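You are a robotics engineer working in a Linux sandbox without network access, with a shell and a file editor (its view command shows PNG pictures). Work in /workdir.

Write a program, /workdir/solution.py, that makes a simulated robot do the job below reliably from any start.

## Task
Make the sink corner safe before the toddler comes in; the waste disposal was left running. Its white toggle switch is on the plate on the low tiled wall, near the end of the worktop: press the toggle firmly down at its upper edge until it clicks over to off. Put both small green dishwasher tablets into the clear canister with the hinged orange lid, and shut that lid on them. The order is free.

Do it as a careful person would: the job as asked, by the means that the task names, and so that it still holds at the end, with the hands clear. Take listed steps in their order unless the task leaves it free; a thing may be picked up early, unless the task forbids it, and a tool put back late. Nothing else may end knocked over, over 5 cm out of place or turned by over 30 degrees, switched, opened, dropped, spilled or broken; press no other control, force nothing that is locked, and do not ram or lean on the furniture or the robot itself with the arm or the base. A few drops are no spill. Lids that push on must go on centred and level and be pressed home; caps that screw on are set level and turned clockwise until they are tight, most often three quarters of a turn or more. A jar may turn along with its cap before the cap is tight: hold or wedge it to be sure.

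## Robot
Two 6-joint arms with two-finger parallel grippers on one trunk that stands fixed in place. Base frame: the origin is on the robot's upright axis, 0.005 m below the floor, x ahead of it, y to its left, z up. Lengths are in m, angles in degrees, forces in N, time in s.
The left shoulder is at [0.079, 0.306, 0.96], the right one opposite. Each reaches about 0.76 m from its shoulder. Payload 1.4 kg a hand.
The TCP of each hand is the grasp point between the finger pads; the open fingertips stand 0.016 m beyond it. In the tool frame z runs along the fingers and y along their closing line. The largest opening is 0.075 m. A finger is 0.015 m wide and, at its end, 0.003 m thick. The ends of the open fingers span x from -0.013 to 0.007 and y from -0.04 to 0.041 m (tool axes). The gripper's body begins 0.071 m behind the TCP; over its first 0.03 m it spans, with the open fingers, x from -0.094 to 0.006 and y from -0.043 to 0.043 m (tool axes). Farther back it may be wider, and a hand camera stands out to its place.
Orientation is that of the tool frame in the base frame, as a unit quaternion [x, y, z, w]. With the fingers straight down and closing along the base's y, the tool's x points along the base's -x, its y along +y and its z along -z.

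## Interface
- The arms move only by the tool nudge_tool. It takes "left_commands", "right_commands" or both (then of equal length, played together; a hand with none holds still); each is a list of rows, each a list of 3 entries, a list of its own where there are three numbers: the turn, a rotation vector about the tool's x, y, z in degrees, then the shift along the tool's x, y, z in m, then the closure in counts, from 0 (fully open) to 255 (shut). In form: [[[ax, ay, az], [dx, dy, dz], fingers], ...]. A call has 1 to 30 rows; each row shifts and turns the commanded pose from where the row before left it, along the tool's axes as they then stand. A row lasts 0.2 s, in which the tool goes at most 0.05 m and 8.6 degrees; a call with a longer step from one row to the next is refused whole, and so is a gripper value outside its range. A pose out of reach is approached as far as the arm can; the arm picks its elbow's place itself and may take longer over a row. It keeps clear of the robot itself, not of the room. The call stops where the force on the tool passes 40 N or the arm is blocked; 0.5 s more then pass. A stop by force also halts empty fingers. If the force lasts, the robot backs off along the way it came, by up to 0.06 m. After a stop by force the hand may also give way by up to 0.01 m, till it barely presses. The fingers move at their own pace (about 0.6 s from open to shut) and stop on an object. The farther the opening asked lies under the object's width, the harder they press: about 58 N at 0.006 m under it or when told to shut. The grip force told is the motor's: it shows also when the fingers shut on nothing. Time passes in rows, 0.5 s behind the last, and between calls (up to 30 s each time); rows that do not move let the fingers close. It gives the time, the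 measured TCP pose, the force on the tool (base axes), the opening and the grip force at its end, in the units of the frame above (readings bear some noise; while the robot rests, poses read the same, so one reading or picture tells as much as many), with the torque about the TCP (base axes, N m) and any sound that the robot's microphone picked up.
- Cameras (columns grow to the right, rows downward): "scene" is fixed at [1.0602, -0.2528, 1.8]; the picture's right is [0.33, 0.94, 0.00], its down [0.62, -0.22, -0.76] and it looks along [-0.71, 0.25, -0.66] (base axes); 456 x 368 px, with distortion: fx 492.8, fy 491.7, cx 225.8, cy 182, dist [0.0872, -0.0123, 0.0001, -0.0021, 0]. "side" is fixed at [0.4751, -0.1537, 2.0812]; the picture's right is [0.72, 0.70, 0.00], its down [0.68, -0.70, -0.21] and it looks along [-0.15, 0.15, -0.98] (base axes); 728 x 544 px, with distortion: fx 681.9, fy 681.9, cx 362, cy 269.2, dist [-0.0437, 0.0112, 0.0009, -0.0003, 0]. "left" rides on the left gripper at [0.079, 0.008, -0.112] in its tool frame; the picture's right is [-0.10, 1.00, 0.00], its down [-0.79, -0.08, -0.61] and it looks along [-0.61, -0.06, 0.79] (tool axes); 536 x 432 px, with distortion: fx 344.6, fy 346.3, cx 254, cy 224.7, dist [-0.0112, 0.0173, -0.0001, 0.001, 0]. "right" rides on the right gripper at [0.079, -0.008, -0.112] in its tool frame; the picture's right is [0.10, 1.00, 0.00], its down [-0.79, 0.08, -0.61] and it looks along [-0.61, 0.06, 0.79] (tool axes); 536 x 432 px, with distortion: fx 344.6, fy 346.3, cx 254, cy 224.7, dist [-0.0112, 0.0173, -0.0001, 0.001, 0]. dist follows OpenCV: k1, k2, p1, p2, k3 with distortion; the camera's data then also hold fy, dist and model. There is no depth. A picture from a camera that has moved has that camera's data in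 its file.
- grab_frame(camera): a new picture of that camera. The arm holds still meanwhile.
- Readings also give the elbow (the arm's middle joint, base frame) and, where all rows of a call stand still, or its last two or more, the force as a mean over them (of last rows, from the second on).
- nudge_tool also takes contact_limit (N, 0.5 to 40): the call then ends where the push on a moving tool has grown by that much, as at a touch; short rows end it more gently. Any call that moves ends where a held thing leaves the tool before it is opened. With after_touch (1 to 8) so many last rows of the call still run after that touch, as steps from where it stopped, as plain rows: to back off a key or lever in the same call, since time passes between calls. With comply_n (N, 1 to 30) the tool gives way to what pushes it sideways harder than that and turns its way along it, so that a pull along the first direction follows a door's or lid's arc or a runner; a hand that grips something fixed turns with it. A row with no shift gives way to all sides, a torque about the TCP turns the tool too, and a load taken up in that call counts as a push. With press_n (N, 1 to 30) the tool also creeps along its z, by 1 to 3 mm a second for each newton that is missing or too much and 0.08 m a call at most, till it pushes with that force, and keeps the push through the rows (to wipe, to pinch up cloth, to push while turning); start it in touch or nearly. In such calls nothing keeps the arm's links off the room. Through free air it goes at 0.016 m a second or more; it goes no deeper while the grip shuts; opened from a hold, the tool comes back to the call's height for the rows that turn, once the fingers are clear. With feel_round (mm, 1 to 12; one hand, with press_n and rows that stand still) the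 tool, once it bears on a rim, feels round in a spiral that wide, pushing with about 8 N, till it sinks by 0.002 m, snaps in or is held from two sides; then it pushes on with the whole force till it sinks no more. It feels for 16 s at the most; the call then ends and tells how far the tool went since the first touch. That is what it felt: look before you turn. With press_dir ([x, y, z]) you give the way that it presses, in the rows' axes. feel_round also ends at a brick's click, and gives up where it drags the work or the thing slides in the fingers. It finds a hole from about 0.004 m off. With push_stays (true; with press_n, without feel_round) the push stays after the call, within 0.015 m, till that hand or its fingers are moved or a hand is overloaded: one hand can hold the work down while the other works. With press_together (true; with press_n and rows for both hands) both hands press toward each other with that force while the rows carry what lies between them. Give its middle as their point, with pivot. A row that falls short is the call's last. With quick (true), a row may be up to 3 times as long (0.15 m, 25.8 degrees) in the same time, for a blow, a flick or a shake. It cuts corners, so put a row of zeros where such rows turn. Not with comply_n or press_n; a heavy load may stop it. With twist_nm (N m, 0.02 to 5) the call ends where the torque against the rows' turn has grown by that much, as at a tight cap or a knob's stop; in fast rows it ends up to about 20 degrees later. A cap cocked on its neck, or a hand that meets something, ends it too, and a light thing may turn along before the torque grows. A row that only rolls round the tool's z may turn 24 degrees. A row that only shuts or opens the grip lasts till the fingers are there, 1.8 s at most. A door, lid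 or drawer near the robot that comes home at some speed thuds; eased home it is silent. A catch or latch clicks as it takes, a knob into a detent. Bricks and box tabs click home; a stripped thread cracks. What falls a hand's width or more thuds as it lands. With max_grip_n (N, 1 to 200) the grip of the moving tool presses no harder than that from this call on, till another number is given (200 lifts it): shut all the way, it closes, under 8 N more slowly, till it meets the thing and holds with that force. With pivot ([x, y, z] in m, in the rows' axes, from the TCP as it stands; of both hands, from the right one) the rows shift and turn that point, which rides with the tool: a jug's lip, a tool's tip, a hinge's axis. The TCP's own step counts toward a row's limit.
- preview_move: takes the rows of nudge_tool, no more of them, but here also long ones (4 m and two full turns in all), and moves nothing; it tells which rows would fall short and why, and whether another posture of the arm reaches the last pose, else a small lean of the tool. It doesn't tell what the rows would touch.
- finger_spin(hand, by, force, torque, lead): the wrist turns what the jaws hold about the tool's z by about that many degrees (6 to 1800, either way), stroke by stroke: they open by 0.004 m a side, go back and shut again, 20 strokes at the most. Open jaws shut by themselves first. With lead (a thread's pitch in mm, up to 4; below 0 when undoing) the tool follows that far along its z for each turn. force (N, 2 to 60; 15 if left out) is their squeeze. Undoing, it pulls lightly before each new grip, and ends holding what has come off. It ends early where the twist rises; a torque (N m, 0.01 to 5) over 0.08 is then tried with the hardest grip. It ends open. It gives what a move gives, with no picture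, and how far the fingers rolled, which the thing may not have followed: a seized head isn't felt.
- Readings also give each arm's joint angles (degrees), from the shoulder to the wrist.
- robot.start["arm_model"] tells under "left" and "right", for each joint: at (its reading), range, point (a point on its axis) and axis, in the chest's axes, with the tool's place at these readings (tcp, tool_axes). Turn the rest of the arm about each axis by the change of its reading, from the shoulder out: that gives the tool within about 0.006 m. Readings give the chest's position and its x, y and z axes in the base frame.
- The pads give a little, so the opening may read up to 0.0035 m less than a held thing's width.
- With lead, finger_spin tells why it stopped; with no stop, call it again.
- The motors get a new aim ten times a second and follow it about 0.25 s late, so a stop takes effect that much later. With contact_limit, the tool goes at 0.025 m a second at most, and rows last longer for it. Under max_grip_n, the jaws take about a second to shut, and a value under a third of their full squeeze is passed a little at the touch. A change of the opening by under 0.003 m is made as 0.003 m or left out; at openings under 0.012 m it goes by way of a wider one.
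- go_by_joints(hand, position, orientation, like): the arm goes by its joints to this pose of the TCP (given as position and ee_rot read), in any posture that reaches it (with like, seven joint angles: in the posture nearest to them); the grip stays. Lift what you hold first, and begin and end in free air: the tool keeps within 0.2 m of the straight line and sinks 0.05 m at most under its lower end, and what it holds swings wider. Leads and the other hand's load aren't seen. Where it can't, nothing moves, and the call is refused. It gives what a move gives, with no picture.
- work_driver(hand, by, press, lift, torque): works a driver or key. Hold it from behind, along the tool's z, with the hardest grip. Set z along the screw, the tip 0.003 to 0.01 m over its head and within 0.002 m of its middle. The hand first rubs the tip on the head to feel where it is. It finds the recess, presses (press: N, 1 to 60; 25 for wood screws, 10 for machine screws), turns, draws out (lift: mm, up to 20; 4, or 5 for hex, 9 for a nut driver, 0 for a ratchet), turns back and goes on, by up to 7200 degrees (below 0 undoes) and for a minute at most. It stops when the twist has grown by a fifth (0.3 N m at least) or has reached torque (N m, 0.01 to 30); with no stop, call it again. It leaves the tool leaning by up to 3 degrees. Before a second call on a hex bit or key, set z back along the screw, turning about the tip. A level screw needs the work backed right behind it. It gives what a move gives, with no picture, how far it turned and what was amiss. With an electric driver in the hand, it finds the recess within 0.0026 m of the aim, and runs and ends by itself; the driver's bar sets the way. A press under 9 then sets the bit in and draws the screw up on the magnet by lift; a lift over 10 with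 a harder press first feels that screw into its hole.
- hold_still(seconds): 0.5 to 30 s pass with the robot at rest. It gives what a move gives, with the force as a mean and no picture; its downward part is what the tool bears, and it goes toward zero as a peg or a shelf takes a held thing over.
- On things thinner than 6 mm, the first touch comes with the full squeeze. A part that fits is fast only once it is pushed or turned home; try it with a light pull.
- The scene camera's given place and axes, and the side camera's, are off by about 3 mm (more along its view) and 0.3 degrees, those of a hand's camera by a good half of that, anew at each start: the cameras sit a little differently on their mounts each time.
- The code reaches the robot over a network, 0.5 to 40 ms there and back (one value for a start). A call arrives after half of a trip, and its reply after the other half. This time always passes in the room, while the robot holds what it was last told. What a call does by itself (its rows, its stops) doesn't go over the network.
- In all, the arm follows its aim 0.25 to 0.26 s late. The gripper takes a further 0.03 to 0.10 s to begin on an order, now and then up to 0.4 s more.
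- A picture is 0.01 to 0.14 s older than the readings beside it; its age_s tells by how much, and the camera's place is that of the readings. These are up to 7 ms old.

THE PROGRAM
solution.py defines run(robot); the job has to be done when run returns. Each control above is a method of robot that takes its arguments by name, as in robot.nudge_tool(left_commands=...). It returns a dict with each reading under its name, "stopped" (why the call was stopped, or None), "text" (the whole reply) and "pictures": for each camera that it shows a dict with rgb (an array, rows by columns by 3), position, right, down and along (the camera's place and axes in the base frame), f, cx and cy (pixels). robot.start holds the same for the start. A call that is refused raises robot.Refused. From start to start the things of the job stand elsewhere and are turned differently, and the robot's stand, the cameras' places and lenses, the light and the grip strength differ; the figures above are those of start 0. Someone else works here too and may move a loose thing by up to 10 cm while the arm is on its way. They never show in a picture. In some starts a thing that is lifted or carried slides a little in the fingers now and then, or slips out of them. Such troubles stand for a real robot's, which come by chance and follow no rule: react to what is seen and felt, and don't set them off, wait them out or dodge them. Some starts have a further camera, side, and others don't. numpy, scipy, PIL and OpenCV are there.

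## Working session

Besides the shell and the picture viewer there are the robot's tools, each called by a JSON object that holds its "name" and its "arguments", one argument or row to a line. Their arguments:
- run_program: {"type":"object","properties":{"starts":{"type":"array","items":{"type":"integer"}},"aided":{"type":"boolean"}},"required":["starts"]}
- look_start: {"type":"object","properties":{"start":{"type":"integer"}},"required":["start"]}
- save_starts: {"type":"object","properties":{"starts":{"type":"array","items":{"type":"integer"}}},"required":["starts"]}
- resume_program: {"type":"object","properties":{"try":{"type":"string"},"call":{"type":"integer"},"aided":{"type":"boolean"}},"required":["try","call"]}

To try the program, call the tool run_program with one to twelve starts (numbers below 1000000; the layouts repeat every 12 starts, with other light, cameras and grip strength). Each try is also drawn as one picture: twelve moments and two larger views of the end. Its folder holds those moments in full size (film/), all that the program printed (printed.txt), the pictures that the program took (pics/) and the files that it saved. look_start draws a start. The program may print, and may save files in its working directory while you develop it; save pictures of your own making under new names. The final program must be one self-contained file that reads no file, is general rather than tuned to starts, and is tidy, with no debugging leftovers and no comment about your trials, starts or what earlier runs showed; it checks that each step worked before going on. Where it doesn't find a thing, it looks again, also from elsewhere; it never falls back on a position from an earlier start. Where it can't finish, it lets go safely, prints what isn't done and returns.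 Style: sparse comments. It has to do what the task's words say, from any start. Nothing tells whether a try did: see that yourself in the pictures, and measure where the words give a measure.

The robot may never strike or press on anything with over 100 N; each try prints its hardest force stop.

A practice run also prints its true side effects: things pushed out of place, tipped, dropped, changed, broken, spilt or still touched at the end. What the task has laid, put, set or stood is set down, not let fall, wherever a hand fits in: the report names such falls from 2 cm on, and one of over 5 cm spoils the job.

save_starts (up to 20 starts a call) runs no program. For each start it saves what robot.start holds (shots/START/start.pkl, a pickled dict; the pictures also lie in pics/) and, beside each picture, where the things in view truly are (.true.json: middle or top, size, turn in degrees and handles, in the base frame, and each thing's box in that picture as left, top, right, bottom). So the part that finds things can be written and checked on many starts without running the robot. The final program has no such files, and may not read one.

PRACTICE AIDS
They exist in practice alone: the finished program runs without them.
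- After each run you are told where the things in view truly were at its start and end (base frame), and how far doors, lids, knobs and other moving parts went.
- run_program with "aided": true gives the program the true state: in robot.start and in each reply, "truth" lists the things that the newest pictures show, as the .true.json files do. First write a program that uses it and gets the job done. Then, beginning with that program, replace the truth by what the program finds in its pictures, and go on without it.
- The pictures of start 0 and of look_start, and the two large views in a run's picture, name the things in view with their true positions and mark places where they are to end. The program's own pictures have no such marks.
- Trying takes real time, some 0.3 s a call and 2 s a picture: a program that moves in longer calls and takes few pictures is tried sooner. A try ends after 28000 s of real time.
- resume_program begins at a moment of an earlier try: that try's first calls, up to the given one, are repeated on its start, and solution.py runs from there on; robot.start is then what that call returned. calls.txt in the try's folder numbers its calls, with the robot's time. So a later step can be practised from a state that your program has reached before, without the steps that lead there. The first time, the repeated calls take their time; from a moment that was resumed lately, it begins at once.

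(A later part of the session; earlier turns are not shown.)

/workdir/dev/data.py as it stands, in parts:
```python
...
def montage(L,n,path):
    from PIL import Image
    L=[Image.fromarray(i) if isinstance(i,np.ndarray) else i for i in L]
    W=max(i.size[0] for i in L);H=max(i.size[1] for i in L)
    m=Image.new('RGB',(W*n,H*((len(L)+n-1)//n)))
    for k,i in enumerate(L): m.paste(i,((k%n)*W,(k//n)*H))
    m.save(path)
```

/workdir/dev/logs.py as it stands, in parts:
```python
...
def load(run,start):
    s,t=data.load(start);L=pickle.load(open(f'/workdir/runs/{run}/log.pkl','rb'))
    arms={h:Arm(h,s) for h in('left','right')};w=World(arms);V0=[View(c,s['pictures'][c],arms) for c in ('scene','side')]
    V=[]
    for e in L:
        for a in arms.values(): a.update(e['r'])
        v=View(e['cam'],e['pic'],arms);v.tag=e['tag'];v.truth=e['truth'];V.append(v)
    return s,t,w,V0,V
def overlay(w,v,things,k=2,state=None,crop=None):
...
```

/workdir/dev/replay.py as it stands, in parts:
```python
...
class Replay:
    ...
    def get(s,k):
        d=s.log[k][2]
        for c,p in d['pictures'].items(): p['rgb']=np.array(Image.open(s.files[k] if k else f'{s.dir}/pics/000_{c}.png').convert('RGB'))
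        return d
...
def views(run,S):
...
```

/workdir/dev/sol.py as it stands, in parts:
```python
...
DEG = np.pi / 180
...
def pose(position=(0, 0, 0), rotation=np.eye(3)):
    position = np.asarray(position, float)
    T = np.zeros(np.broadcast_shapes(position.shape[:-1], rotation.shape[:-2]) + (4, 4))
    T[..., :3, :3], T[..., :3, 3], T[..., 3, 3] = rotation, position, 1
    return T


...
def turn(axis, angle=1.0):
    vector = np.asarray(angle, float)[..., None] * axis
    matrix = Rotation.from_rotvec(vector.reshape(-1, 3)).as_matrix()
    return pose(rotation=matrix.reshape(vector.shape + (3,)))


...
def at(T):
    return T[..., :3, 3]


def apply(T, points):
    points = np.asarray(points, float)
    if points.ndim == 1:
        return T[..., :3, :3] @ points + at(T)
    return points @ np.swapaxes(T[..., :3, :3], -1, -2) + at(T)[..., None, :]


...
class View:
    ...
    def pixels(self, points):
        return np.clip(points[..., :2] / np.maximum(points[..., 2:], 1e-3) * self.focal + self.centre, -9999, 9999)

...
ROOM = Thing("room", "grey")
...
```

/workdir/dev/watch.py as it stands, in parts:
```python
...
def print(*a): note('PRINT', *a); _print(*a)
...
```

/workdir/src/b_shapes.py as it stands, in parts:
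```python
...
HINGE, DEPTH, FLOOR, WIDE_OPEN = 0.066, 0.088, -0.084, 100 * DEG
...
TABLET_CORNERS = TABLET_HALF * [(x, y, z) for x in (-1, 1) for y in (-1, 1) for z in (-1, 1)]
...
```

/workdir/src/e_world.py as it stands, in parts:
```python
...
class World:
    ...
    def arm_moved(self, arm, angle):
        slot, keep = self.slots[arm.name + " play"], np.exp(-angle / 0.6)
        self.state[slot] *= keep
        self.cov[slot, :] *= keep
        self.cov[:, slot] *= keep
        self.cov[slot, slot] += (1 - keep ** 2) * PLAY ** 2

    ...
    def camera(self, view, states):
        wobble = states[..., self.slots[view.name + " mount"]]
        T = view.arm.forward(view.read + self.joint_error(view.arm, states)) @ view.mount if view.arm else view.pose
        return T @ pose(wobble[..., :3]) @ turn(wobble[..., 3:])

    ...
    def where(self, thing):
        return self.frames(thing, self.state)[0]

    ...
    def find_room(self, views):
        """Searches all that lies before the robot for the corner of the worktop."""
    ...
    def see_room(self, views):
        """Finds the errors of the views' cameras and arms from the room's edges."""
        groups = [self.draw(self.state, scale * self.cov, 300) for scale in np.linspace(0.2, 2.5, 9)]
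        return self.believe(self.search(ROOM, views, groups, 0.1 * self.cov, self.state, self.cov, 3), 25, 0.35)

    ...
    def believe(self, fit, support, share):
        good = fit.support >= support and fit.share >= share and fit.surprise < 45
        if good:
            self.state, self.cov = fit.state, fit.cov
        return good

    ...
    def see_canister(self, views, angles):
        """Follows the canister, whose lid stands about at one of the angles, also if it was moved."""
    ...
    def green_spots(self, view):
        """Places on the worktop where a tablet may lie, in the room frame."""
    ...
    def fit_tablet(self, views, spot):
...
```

{"name": "run_program", "arguments": {
  "starts": [0,19,5],
  "aided": true
}}

```text
start 0: the program ran to its end; ended at 235 s after 91 calls; force stops 15, the hardest at 46 N; side effects: none; picture: runs/009_start0/film.png
truly, at the start (base frame, m): disposal switch middle [0.476, -0.261, 1.039], turned to 40.0 degrees (shut 0.0, open 40.0); dishwasher tablet middle [0.588, 0.18, 0.928], turned 57.0 degrees; vacuum canister middle [0.454, 0.03, 0.969], turned 20.0 degrees; dishwasher tablet middle [0.514, 0.233, 0.928], turned -48.0 degrees; vacuum canister lid middle [0.424, 0.112, 1.078], turned to 100.0 degrees (shut 0.0, open 100.0); dishwasher start button middle [0.398, 0.263, 0.796], slid to -0.0 (shut 0.0, open 0.002); vacuum canister pump middle [0.399, 0.18, 1.053], slid to -0.0 (shut 0.0, open 0.03); drying mat middle [0.51, 0.042, 0.923], its own corners [[0.692, -0.073, 0.925], [0.701, 0.127, 0.925], [0.337, 0.144, 0.923], [0.325, -0.045, 0.924]], 97% lying open
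truly, at the end (base frame, m): disposal switch middle [0.476, -0.261, 1.031], turned to -0.0 degrees (shut 0.0, open 40.0); dishwasher tablet middle [0.588, 0.18, 0.928], turned 57.0 degrees; vacuum canister middle [0.454, 0.03, 0.969], turned 20.0 degrees; dishwasher tablet middle [0.514, 0.233, 0.928], turned -48.0 degrees; vacuum canister lid middle [0.424, 0.112, 1.078], turned to 100.0 degrees (shut 0.0, open 100.0); vacuum canister pump middle [0.399, 0.18, 1.053], slid to -0.0 (shut 0.0, open 0.03); drying mat middle [0.51, 0.042, 0.923], its own corners [[0.692, -0.073, 0.925], [0.701, 0.127, 0.925], [0.337, 0.144, 0.923], [0.325, -0.045, 0.924]], 97% lying open; shelf riser middle [0.403, -0.429, 1.235], turned 91.0 degrees; pill bottle middle [0.39, -0.387, 1.37], turned 106.0 degrees; medicine basket middle [0.403, -0.429, 1.397], turned 91.0 degrees; pill bottle middle [0.436, -0.387, 1.378], turned 112.0 degrees; travel tumbler middle [0.543, -0.448, 1.23], turned 91.0 degrees; bottle nipple middle [0.68, -0.172, 0.948], turned 91.0 degrees; pill bottle cap middle [0.39, -0.387, 1.408], turned 106.0 degrees; pill bottle middle [0.387, -0.434, 1.388], turned 90.0 degrees; pacifier middle [0.652, 0.012, 0.945], turned 92.0 degrees
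truly, parts that move: disposal switch turns from 0 (shut) to 40 (open) degrees: 40 at the start, -0 to 40 on the way, -0 at the end; vacuum canister lid turns from 0 (shut) to 100 (open) degrees: 100 at the start, 100 to 100 on the way, 100 at the end; dishwasher start button slides from 0 (shut) to 2 (open) mm: -0 at the start, -0 to -0 on the way, -0 at the end; vacuum canister pump slides from 0 (shut) to 30 (open) mm: -0 at the start, -0 to -0 on the way, -0 at the end
and): the force on the tool passed its limit at 46 N (the readings are from after the stop); the commanded pose is now the measured one
store_tablets: the right arm did not get there: stopped in row 11 (right hand): the force on the tool passed its limit at 45 N (the readings are from after the stop); the commanded pose is now the measured one
store_tablets: the right arm did not get there: stopped in row 11 (right hand): the force on the tool passed its limit at 43 N (the readings are from after the stop); the commanded pose is now the measured one
store_tablets: the right arm did not get there: stopped in row 12 (right hand): the force on the tool passed its limit at 45 N (the readings are from after the stop); the commanded pose is now the measured one
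store_tablets: the right arm did not get there: stopped in row 12 (right hand): the force on the tool passed its limit at 45 N (the readings are from after the stop); the commanded pose is now the measured one
store_tablets: the right arm did not get there: stopped in row 13 (right hand): the force on the tool passed its limit at 46 N (the readings are from after the stop); the commanded pose is now the measured one
store_tablets: the right arm did not get there: stopped in row 12 (right hand): the force on the tool passed its limit at 45 N (the readings are from after the stop); the commanded pose is now the measured one
store_tablets: the right arm did not get there: stopped in row 12 (right hand): the force on the tool passed its limit at 44 N (the readings are from after the stop); the commanded pose is now the measured one
store_tablets: the right arm did not get there: stopped in row 12 (right hand): the force on the tool passed its limit at 43 N (the readings are from after the stop); the commanded pose is now the measured one
park: the right arm did not get there: stopped in row 12 (right hand): the force on the tool passed its limit at 45 N (the readings are from after the stop); the commanded pose is now the measured one
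park: the right arm did not get there: stopped in row 12 (right hand): the force on the tool passed its limit at 45 N (the readings are from after the stop); the commanded pose is now the measured one
park: the right arm did not get there: stopped in row 12 (right hand): the force on the tool passed its limit at 44 N (the readings are from after the stop); the commanded pose is now the measured one
Not done: the tablets are not both in the canister
Not done: the lid is not shut

start 19: the program ran to its end; ended at 373 s after 208 calls; force stops 0; side effects: none; picture: runs/009_start19/film.png
truly, at the start (base frame, m): disposal switch middle [0.796, 0.061, 1.04], turned to 40.0 degrees (shut 0.0, open 40.0); dishwasher tablet middle [0.574, 0.57, 0.928], turned 166.0 degrees; vacuum canister middle [0.543, 0.253, 0.97], turned -108.0 degrees; dishwasher tablet middle [0.448, 0.426, 0.928], turned -74.0 degrees; vacuum canister lid middle [0.626, 0.225, 1.079], turned to 100.0 degrees (shut 0.0, open 100.0); dishwasher start button middle [0.357, 0.358, 0.797], slid to -0.0 (shut 0.0, open 0.002); tea box middle [0.55, -0.618, 0.876], turned -131.0 degrees; cocoa tin middle [0.594, -0.588, 1.031], turned -104.0 degrees; dishwasher program dial middle [0.537, 0.57, 0.803], turned to 0.0 degrees (shut 0.0, open 240.0); crumb tin middle [0.52, -0.66, 1.031], turned -148.0 degrees; drying mat middle [0.601, 0.288, 0.924], its own corners [[0.802, 0.368, 0.926], [0.649, 0.487, 0.926], [0.412, 0.234, 0.924], [0.548, 0.092, 0.924]], 94% lying open; gelatin box middle [0.467, -0.708, 0.876], turned -131.0 degrees
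truly, at the end (base frame, m): disposal switch middle [0.796, 0.061, 1.032], turned to -0.0 degrees (shut 0.0, open 40.0); vacuum canister middle [0.542, 0.253, 0.97], turned -108.0 degrees; vacuum canister lid middle [0.539, 0.254, 1.024], turned to -0.0 degrees (shut 0.0, open 100.0); vacuum canister release button middle [0.5, 0.229, 1.031], slid to -0.0 (shut 0.0, open 0.004); vacuum indicator peg middle [0.522, 0.297, 1.034], slid to -0.0 (shut 0.0, open 0.01); vacuum canister pump middle [0.551, 0.25, 1.1], slid to -0.0 (shut 0.0, open 0.03); drying mat middle [0.601, 0.288, 0.924], its own corners [[0.802, 0.368, 0.926], [0.649, 0.487, 0.926], [0.412, 0.233, 0.924], [0.548, 0.092, 0.924]], 94% lying open; cocoa tin middle [0.594, -0.588, 1.031], turned -104.0 degrees; pacifier middle [0.714, 0.378, 0.944], turned 144.0 degrees; crumb tin middle [0.52, -0.66, 1.031], turned -148.0 degrees; dishwasher program dial middle [0.537, 0.57, 0.803], turned to 0.0 degrees (shut 0.0, open 240.0); tea box middle [0.55, -0.618, 0.876], turned -131.0 degrees
truly, parts that move: disposal switch turns from 0 (shut) to 40 (open) degrees: 40 at the start, -0 to 40 on the way, -0 at the end; vacuum canister lid turns from 0 (shut) to 100 (open) degrees: 100 at the start, -0 to 100 on the way, -0 at the end; dishwasher start button slides from 0 (shut) to 2 (open) mm: -0 at the start, -0 to -0 on the way, -0 at the end; dishwasher program dial turns from 0 (shut) to 240 (open) degrees: 0 at the start, 0 to 0 on the way, 0 at the end; vacuum canister pump slides from 0 (shut) to 30 (open) mm: -0 at the start, -0 to -0 on the way, -0 at the end; dishwasher power button slides from 0 (shut) to 2 (open) mm: -0 at the start, -0 to -0 on the way, -0 at the end; vacuum canister release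 button slides from 0 (shut) to 4 (open) mm: -0 at the start, -0 to -0 on the way, -0 at the end; vacuum indicator peg slides from 0 (shut) to 10 (open) mm: -0 at the start, -0 to -0 on the way, -0 at the end
   heard 38 click
store_tablets: the tablet does not lie as expected
   heard 182 thud

start 5: the program ran to its end; ended at 357 s after 223 calls; force stops 0; side effects: none; picture: runs/009_start5/film.png
truly, at the start (base frame, m): disposal switch middle [0.551, -0.308, 1.038], turned to 40.0 degrees (shut 0.0, open 40.0); dishwasher tablet middle [0.654, 0.191, 0.927], turned 33.0 degrees; vacuum canister middle [0.551, -0.094, 0.968], turned 82.0 degrees; dishwasher tablet middle [0.571, 0.15, 0.927], turned 12.0 degrees; vacuum canister lid middle [0.463, -0.085, 1.077], turned to 100.0 degrees (shut 0.0, open 100.0); dishwasher start button middle [0.415, 0.204, 0.795], slid to -0.0 (shut 0.0, open 0.002); vacuum canister pump middle [0.392, -0.074, 1.05], slid to -0.0 (shut 0.0, open 0.03); vacuum indicator peg middle [0.443, -0.119, 1.103], slid to -0.0 (shut 0.0, open 0.01); dishwasher program dial middle [0.69, 0.246, 0.801], turned to 0.0 degrees (shut 0.0, open 240.0); vacuum canister release button middle [0.455, -0.048, 1.106], slid to -0.0 (shut 0.0, open 0.004); drying mat middle [0.559, -0.012, 0.922], its own corners [[0.75, -0.1, 0.925], [0.74, 0.094, 0.924], [0.364, 0.066, 0.922], [0.403, -0.132, 0.923]], 97% lying open; pacifier middle [0.699, -0.028, 0.942], turned 92.0 degrees
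truly, at the end (base frame, m): disposal switch middle [0.551, -0.308, 1.03], turned to -0.0 degrees (shut 0.0, open 40.0); dishwasher tablet middle [0.654, 0.191, 0.927], turned 33.0 degrees; vacuum canister middle [0.551, -0.094, 0.968], turned 82.0 degrees; dishwasher tablet middle [0.571, 0.15, 0.927], turned 12.0 degrees; vacuum canister lid middle [0.463, -0.085, 1.077], turned to 100.0 degrees (shut 0.0, open 100.0); vacuum indicator peg middle [0.443, -0.119, 1.103], slid to -0.0 (shut 0.0, open 0.01); vacuum canister pump middle [0.392, -0.074, 1.05], slid to -0.0 (shut 0.0, open 0.03); vacuum canister release button middle [0.455, -0.048, 1.106], slid to -0.0 (shut 0.0, open 0.004); shelf riser middle [0.497, -0.484, 1.234], turned 97.0 degrees; pill bottle middle [0.48, -0.443, 1.369], turned 112.0 degrees; medicine basket middle [0.497, -0.484, 1.396], turned 97.0 degrees; pill bottle middle [0.525, -0.438, 1.377], turned 118.0 degrees; travel tumbler middle [0.638, -0.487, 1.229], turned 97.0 degrees; drying mat middle [0.559, -0.012, 0.922], its own corners [[0.75, -0.1, 0.925], [0.74, 0.094, 0.924], [0.364, 0.066, 0.922], [0.403, -0.132, 0.923]], 97% lying open; pill bottle middle [0.482, -0.49, 1.387], turned 97.0 degrees; pill bottle cap middle [0.48, -0.443, 1.407], turned 112.0 degrees
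truly, parts that move: disposal switch turns from 0 (shut) to 40 (open) degrees: 40 at the start, -0 to 40 on the way, -0 at the end; vacuum canister lid turns from 0 (shut) to 100 (open) degrees: 100 at the start, 100 to 100 on the way, 100 at the end; dishwasher start button slides from 0 (shut) to 2 (open) mm: -0 at the start, -0 to -0 on the way, -0 at the end; vacuum canister pump slides from 0 (shut) to 30 (open) mm: -0 at the start, -0 to -0 on the way, -0 at the end; vacuum indicator peg slides from 0 (shut) to 10 (open) mm: -0 at the start, -0 to -0 on the way, -0 at the end; dishwasher program dial turns from 0 (shut) to 240 (open) degrees: 0 at the start, 0 to 0 on the way, 0 at the end; vacuum canister release button slides from 0 (shut) to 4 (open) mm: -0 at the start, -0 to -0 on the way, -0 at the end
   heard 27 click
store_tablets: the tablet does not lie as expected
store_tablets: the tablet does not lie as expected
store_tablets: the tablet does not lie as expected
store_tablets: the tablet does not lie as expected
store_tablets: the tablet does not lie as expected
store_tablets: the tablet does not lie as expected
store_tablets: the tablet does not lie as expected
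store_tablets: the tablet does not lie as expected
store_tablets: the tablet does not lie as expected
store_tablets: the tablet does not lie as expected
store_tablets: the tablet does not lie as expected
store_tablets: the tablet does not lie as expected
Not done: the tablets are not both in the canister
Not done: the lid is not shut
```

```bash
cd /workdir && sed -n 1,32p runs/009_start0/notes.txt | cut -c1-170; echo; sed -n 18,48p runs/009_start5/notes.txt | cut -c1-170
```

```text
  0     0   see room ok sup 122 sh 0.77 sur 1 [52. 70.]
  0     0   see canister ok sup 92 sh 0.57 sur 0 [39. 53.] at [-20, 299, -23] yaw 19 lid 99.9 err [-6, -1, -1] truelid 100.0
  5    33   grip left 75 75.0 
  6    33   see room ok sup 94 sh 0.75 sur 4 [94.]
  8    39   grip left 75 75.0 
  9    39   see room ok sup 99 sh 0.80 sur 3 [99.]
 13    57   grip right 75 75.0 
 14    57   see room ok sup 64 sh 0.57 sur 1 [64.]
 17    68   grip right 75 75.0 
 18    68   see room ok sup 102 sh 0.69 sur 2 [102.]
 18    68 plan Flick left 0.0 [1.937, 0.0, -0.688, 0.006] [0.  0.  0.1 0.  0.1 0.1 0. ]
 18    68 plan Flick right 0.0 [2.284, 0.855, 0.088, 0.007] [0. 0. 0. 0. 0. 0. 0.]
 21    74   see room ok sup 81 sh 0.67 sur 3 [81.]
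 22    80   grip right 0 0.0 
 24    84   settled [0, 1, -1] trim [-0.1 -0.5  0.4 -0.6 -0.3 -0.5]
 25    84   see room ok sup 48 sh 0.61 sur 2 [48.]
 26    86   settled [0, 0, 1] trim [-0.2 -0.7  0.2 -0.5 -0.3 -0.3]
 35    98 PRINT    heard 35 click
 38   108   grip right 75 75.0 
 39   108   see room ok sup 77 sh 0.68 sur 0 [77.]
 39   108 toggle 0.15
 42   108   see room ok sup 78 sh 0.69 sur 0 [78.]
 42   108   see canister ok sup 88 sh 0.55 sur 0 [36. 52.  0.] at [-21, 300, -24] yaw 19 lid 99.9 err [0, -3, 2] truelid 100.0
 42   108     tablet? scene [111, 454, -109] sup 24 sh 0.50 up 1
 42   108     tablet? scene [37, 507, -109] sup 25 sh 0.52 up 1
 42   108     tablet? scene [25, 274, -100] sup 10 sh 0.20 up 1
 42   108     tablet? side [114, 453, -109] sup 27 sh 0.54 up 1
 42   108     tablet? side [39, 505, -109] sup 28 sh 0.57 up 1
 42   108 observed True loose [[114, 453, -109], [39, 505, -109]] stored []
 42   108 plan Deposit left 0.3 [2.68, -0.25, -0.779, 0.002, -0.017, 0.008, -0.254, 0.107] [0.  0.3 0.4 0.  0.  0.1 0.2 0.  0.  0.1]
 42   108 plan Deposit right 0.2 [2.652, 0.112, 0.312, 0.004, 0.001, 0.006, -0.39, -0.154] [0.  0.2 0.2 0.  0.  0.  0.1 0.  0.  0.1]
 42   108 plan Grasp left 0.1 [-1.571, 0.45, -0.0, -0.0, 0.45] [0.  0.  0.  0.  0.  0.3 0.  0.  0.  0.  0.  0. ]

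 27    74 PRINT    heard 27 click
 30    81   grip right 75 75.0 
 31    81   see room ok sup 54 sh 0.56 sur 1 [54.]
 31    81 toggle 0.23
 34    81   see room ok sup 54 sh 0.56 sur 0 [54.]
 34    81   see canister ok sup 103 sh 0.53 sur 0 [49. 54.  0.] at [26, 221, -22] yaw 75 lid 100.0 err [0, 0, 2] truelid 100.0
 34    81     tablet? scene [161, 493, -109] sup 27 sh 0.56 up 1
 34    81     tablet? scene [72, 462, -109] sup 27 sh 0.55 up 1
 34    81     tablet? side [76, 464, -109] sup 28 sh 0.57 up 1
 34    81     tablet? side [165, 496, -109] sup 27 sh 0.55 up 1
 34    81 observed True loose [[76, 464, -109], [165, 496, -109]] stored []
 34    81 plan Deposit left 4.3 [2.255, 0.428, 0.762, -0.009, -0.027, 0.034, -0.256, 0.605] [0.1 1.  1.  0.  0.  0.5 1.  0.9 0.  0.2]
 34    81 plan Deposit right 0.6 [2.59, -0.35, -0.901, 0.003, -0.022, 0.013, -0.291, -0.244] [0.2 0.4 0.5 0.1 0.  0.2 0.3 0.1 0.  0.1]
 34    81 plan Grasp left 0.0 [3.141, 0.451, -0.0, 0.0, 0.456] [0. 0. 0. 0. 0. 0. 0. 0. 0. 0. 0. 0.]
 34    81 plan Grasp right 1.8 [3.261, 0.904, 0.187, -0.006, 0.685] [0.1 0.9 0.  0.  0.  0.2 0.2 0.7 0.5 0.3 0.1 0. ]
 34    81 plan Grasp left 0.0 [-0.014, 0.778, -0.005, -0.0, 0.78] [0.  0.  0.  0.  0.  0.  0.  0.  0.  0.2 0.  0. ]
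 34    81 plan Grasp right 99.0
 38    98   grip right 56 56.1 
 39    99   settled [-1, 1, 2] trim [-0.2  0.4 -0.1  0.  -0.2 -0.1]
 42    99   see room NO sup 9 sh 0.90 sur 1 [9.]
 42    99   see canister ok sup 109 sh 0.54 sur 0 [50. 59.  0.] at [26, 221, -22] yaw 75 lid 100.0 err [0, 0, 2] truelid 100.0
 42    99     tablet? scene [160, 493, -109] sup 27 sh 0.56 up 1
 42    99     tablet? scene [72, 462, -109] sup 27 sh 0.55 up 1
 42    99     tablet? side [165, 496, -109] sup 27 sh 0.55 up 1
 42    99     tablet? right [102, 471, -109] sup 28 sh 0.57 up 1
 42    99     tablet? right [213, 510, -109] sup 29 sh 0.59 up 1
 42    99     tablet? right [184, 507, -108] sup 16 sh 0.34 up 1
 42    99     tablet? right [103, 471, -109] sup 28 sh 0.58 up 1
 42    99 observed True loose [[72, 462, -109], [165, 496, -109], [102, 471, -109], [213, 510, -109], [184, 507, -108]] stored []
 48   107   settled [0, 0, -3] trim [-0.2  0.   0.2 -0.2  0.  -0.3]
 49   107     tablet? right [111, 474, -108] sup 26 sh 0.52 up 1
```

View /workdir/runs/009_start0/film.png

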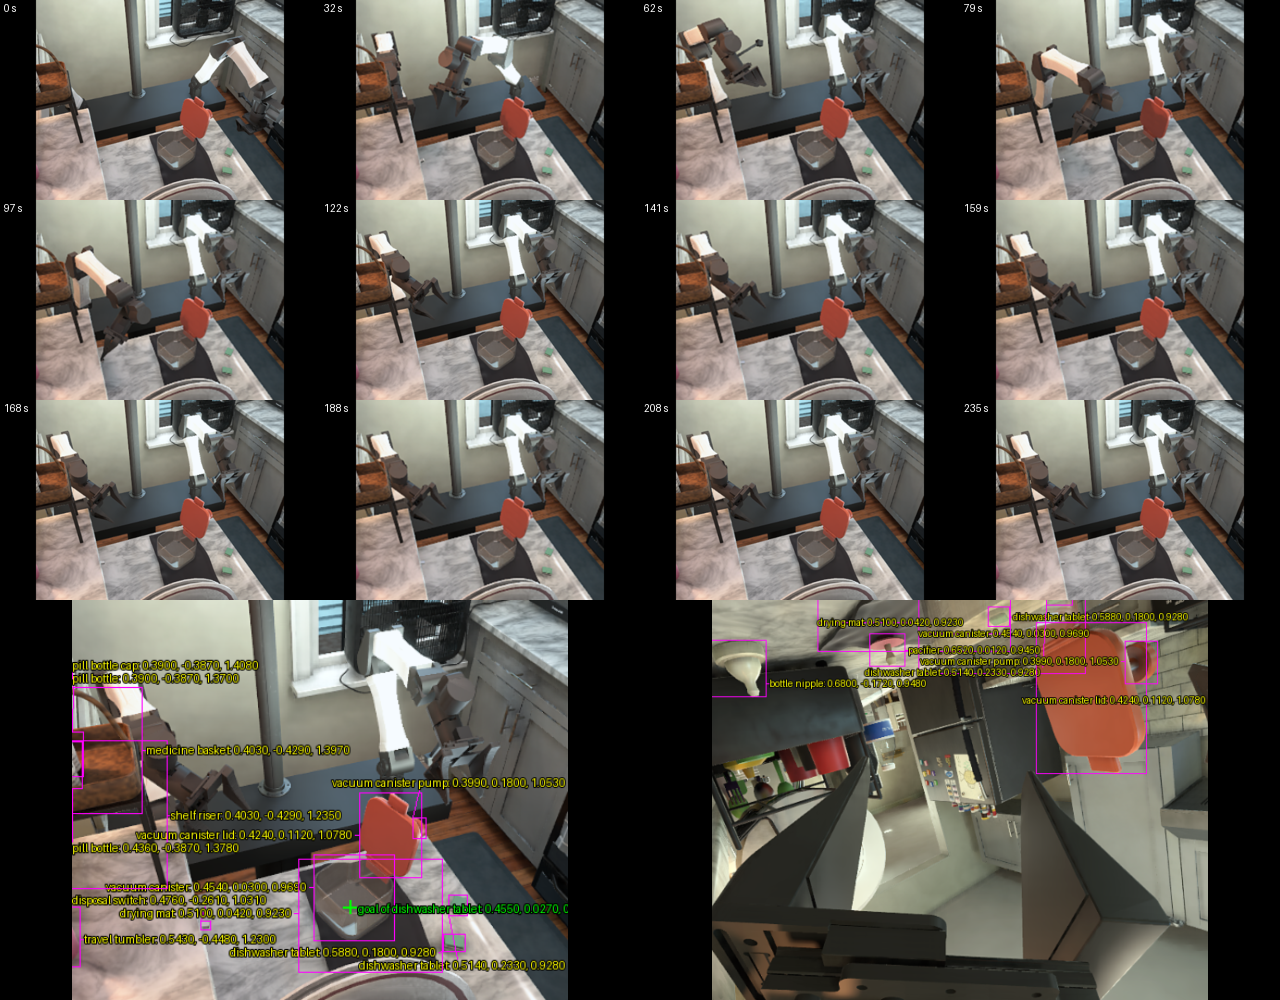

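```bash
cd /workdir/dev && cat > rd.py <<'E'
import pickle,sys
L=pickle.load(open(f'/workdir/runs/{sys.argv[1]}/log.pkl','rb'))
for k in range(int(sys.argv[2]),int(sys.argv[3])+1):
    n,kw,r=L[k]
    if n!='nudge_tool': continue
    h=[x for x in kw if x.endswith('commands')][0].split('_')[0]
    print(k,r['t'],h,len(kw[h+'_commands']),r[h+'_position'],r[h+'_joint angles'],r[h+'_wrist_force'],r[h+'_width'],(r['stopped'] or '')[:int(sys.argv[4]) if len(sys.argv)>4 else 30],{a:b for a,b in r.items() if a not in L[0][2] and 'mean' not in a and 'allow' not in a})
E
python3 rd.py 009_start0 36 56; sed -n 33,42p ../runs/009_start0/notes.txt | cut -c1-150; sed -n 1,17p ../runs/009_start5/notes.txt | grep see | cut -c1-150
```

```text
36 101.9 right 15 [0.4715, -0.2505, 1.0735] [25.4, 16.4, 0.0, 79.3, 56.9, 149.9, 31.9] [-3.5, -2.6, -2.5] 0.0  {}
37 106.0 right 18 [0.4413, -0.2188, 1.0944] [31.8, 18.7, 0.0, 70.0, 75.7, 152.1, 45.2] [-2.0, -4.2, -2.7] 0.0  {}
38 108.4 right 3 [0.4417, -0.2199, 1.0942] [31.7, 18.7, 0.0, 70.0, 75.7, 152.1, 45.2] [-0.9, 0.6, -0.4] 0.075  {}
43 118.5 right 17 [0.3693, -0.1464, 1.0876] [35.9, -14.5, 0.0, 104.8, 42.1, 113.7, 14.1] [1.5, 3.5, 3.4] 0.075  {}
44 122.2 right 17 [0.3302, -0.1707, 1.1077] [11.6, -35.5, 0.0, 123.1, 28.5, 66.1, 7.1] [0.7, 0.5, 1.3] 0.0726 stopped in row 16 (right hand) {'stops so far': '1, the hardest at 42 N', 'stopped in row 16 (right hand)': 'the force on the tool passed its limit at 42 N (the readings are from after the stop); the commanded pose is now the measured one'}
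48 131.5 right 12 [0.3294, -0.1712, 1.1062] [10.4, -35.5, 0.0, 123.7, 28.0, 63.7, 6.5] [-1.5, 1.1, -2.9] 0.0716 stopped in row 10 (right hand) {'stops so far': '2, the hardest at 45 N', 'stopped in row 10 (right hand)': 'the force on the tool passed its limit at 45 N (the readings are from after the stop); the commanded pose is now the measured one'}
52 140.9 right 12 [0.3295, -0.1706, 1.1046] [10.0, -35.6, 0.0, 124.4, 27.2, 62.6, 6.4] [0.2, 0.9, 1.7] 0.0716 stopped in row 10 (right hand) {'stops so far': '3, the hardest at 45 N', 'stopped in row 10 (right hand)': 'the force on the tool passed its limit at 42 N (the readings are from after the stop); the commanded pose is now the measured one'}
56 149.2 right 12 [0.3318, -0.1737, 1.1021] [9.4, -35.4, 0.0, 124.6, 27.1, 62.5, 5.4] [-2.4, 3.1, -3.8] 0.0718 stopped in row 11 (right hand) {'stops so far': '4, the hardest at 46 N', 'stopped in row 11 (right hand)': 'the force on the tool passed its limit at 46 N (the readings are from after the stop); the commanded pose is now the measured one'}
 42   108 plan Grasp right 99.0
 42   108 plan Grasp left 0.0 [-3.142, 0.451, -0.0, 0.0, 0.451] [0. 0. 0. 0. 0. 0. 0. 0. 0. 0. 0. 0.]
 42   108 plan Grasp right 99.0
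 44   122 PRINT store_tablets: the right arm did not get there: stopped in row 16 (right hand): the force on the tool passed its limit at 42 N (the re
 47   122   see room NO sup 4 sh 0.69 sur 3 [4.]
 47   122   see canister ok sup 128 sh 0.50 sur 21 [38. 53. 37.] at [-20, 299, -23] yaw 19 lid 99.9 err [1, -3, 2] truelid 100.0
 47   122     tablet? scene [112, 454, -109] sup 24 sh 0.50 up 1
 47   122     tablet? scene [38, 507, -109] sup 25 sh 0.52 up 1
 47   122     tablet? scene [25, 279, -100] sup 9 sh 0.19 up 1
 47   122     tablet? side [114, 453, -109] sup 26 sh 0.54 up 1
  0     0   see room ok sup 239 sh 0.64 sur 2 [153.  86.]
  0     0   see canister ok sup 112 sh 0.55 sur 0 [49. 62.] at [26, 221, -23] yaw 75 lid 100.0 err [0, 0, 3] truelid 100.0
  5    28   see room ok sup 98 sh 0.80 sur 2 [98.]
  8    33   see room ok sup 85 sh 0.78 sur 1 [85.]
 12    43   see room ok sup 98 sh 0.67 sur 1 [98.]
 15    48   see room ok sup 124 sh 0.78 sur 1 [124.]
 19    59   see room ok sup 56 sh 0.58 sur 1 [56.]
 23    67   see room ok sup 31 sh 0.51 sur 1 [31.]
```

```bash
cd /workdir && cat > dev/t_5.py <<'E'
from logs import *
import replay,sol
w,V0,V=replay.views('009_start5',sol);w.believe(w.find_room(V0),0,0);w.see_canister(V0,[WIDE_OPEN])
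s,t=data.load(5);ims=[]
for v in V:
    if not v.arm: continue
    if v.k>49: break
    w.arm_moved(v.arm,1);w.see_room([v]);sl=w.slots[v.name+' offset'];print(v.k,v.read/DEG,w.state[sl]/DEG,np.sqrt(w.cov[sl,sl])/DEG)
    if v.k>=42:
        im=overlay(w,v,[ROOM],1.5)
        for tb in data.get(t,'dishwasher tablet'):
            T=pose(tb['centre'])@turn(Z,tb['yaw']*DEG);print(at(inv(w.where(ROOM))@T)*1e3)
            for a in v.pixels(apply(inv(w.camera(v,w.state))@T,TABLET_CORNERS)): cv2.circle(im,tuple((a*1.5).astype(int)),2,(255,0,0),-1)
        for sp in w.green_spots(v):
            f=w.fit_tablet([v],sp);print('  ',sp*1e3,f.state[w.slots['tablet']][:3]*1e3,f.share,f.surprise,at(w.camera(v,f.state)-w.camera(v,w.state))*1e3)
        ims.append(im)
data.montage(ims,2,'/workdir/pics/a.png')
E
export OMP_NUM_THREADS=1 OPENBLAS_NUM_THREADS=1; cd dev && rm ../pics/a.png; time python3 t_5.py
```

```text
5 [-62.7  35.5  28.7  72.3 -20.7   4.8] [-0.46  0.5   0.13  0.14 -1.69  2.26] [0.56 0.96 1.66 1.15 0.78 0.75]
8 [-57.3  14.9  63.1  54.2 -11.7  11.6] [-0.51  0.44  0.06  0.29 -1.55  2.36] [0.53 0.86 1.46 1.08 0.67 0.62]
12 [ 12.7 -10.   78.4  76.1  13.   60.6] [-0.16  0.25 -0.18  0.36 -0.38  1.96] [0.76 0.75 1.13 0.89 0.75 0.77]
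15 [ 19.3   4.6  69.6  76.4  25.4 102.6] [-0.12  0.16 -0.13  0.56 -0.32  2.  ] [0.62 0.67 1.1  0.84 0.56 0.68]
19 [ 20.1  -1.3 114.8  -5.8  47.4  -5.1] [-0.15  0.17 -0.38  0.73 -0.58  1.87] [0.46 0.62 0.77 0.53 0.47 0.49]
23 [ 14.2   6.2 110.3 -10.3  42.4  -7.6] [-0.22  0.07 -0.25  0.66 -0.71  1.68] [0.41 0.6  0.73 0.48 0.43 0.43]
31 [ 19.6  -0.2 113.8  -5.7  47.7  -4.8] [-0.29  0.05 -0.25  0.65 -0.79  1.61] [0.4  0.59 0.72 0.47 0.41 0.4 ]
34 [ 19.6  -0.2 113.8  -5.7  47.7  -4.8] [-0.32  0.04 -0.27  0.65 -0.83  1.57] [0.39 0.59 0.71 0.47 0.4  0.38]
42 [45.7 49.4 44.8 33.9 14.  22.3] [-0.32  0.04 -0.27  0.65 -0.83  1.57] [0.39 0.59 0.71 0.47 0.4  0.38]
[ 161.9   491.59 -109.64]
[  74.63  460.72 -109.64]
   [  85.  468. -101.] [ 101.93  471.07 -108.5 ] 0.5732958441657255 0.25632783301151457 [0.38 0.14 0.72]
   [ 189.  504. -101.] [ 212.44  510.69 -108.53] 0.5942690740580202 0.4004173980694165 [0.2  0.13 1.16]
   [ 167.  492. -101.] [ 211.04  510.22 -108.52] 0.5944025638972814 1.0384394760247666 [0.15 0.14 1.03]
   [ 109.  476. -101.] [ 102.32  471.15 -108.51] 0.574658451491021 0.1776377258412083 [0.43 0.11 0.77]
49 [44.3 56.5 40.3 31.4 12.9 21.2] [-0.32  0.04 -0.27  0.65 -0.83  1.57] [0.39 0.59 0.71 0.47 0.4  0.38]
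[ 161.9   491.59 -109.64]
[  74.63  460.72 -109.64]
   [ 123.  478. -101.] [ 110.45  474.01 -108.46] 0.5210100085061912 0.23724141680035055 [-0.04 -0.15 -1.45]
   [ 221.  514. -101.] [ 234.37  520.69 -108.46] 0.530981152733507 0.3300812138046944 [-0.29 -0.15 -1.64]
   [ 245.  522. -101.] [ 238.73  522.36 -108.47] 0.5376556155285088 0.21076130067627993 [-0.24 -0.15 -1.47]
   [  97.  474. -101.] [ 110.52  474.02 -108.46] 0.5110556934203517 0.23688666157206212 [-0.12 -0.08 -1.43]
real	0m19.610s
user	0m19.901s
sys	0m0.766s
```

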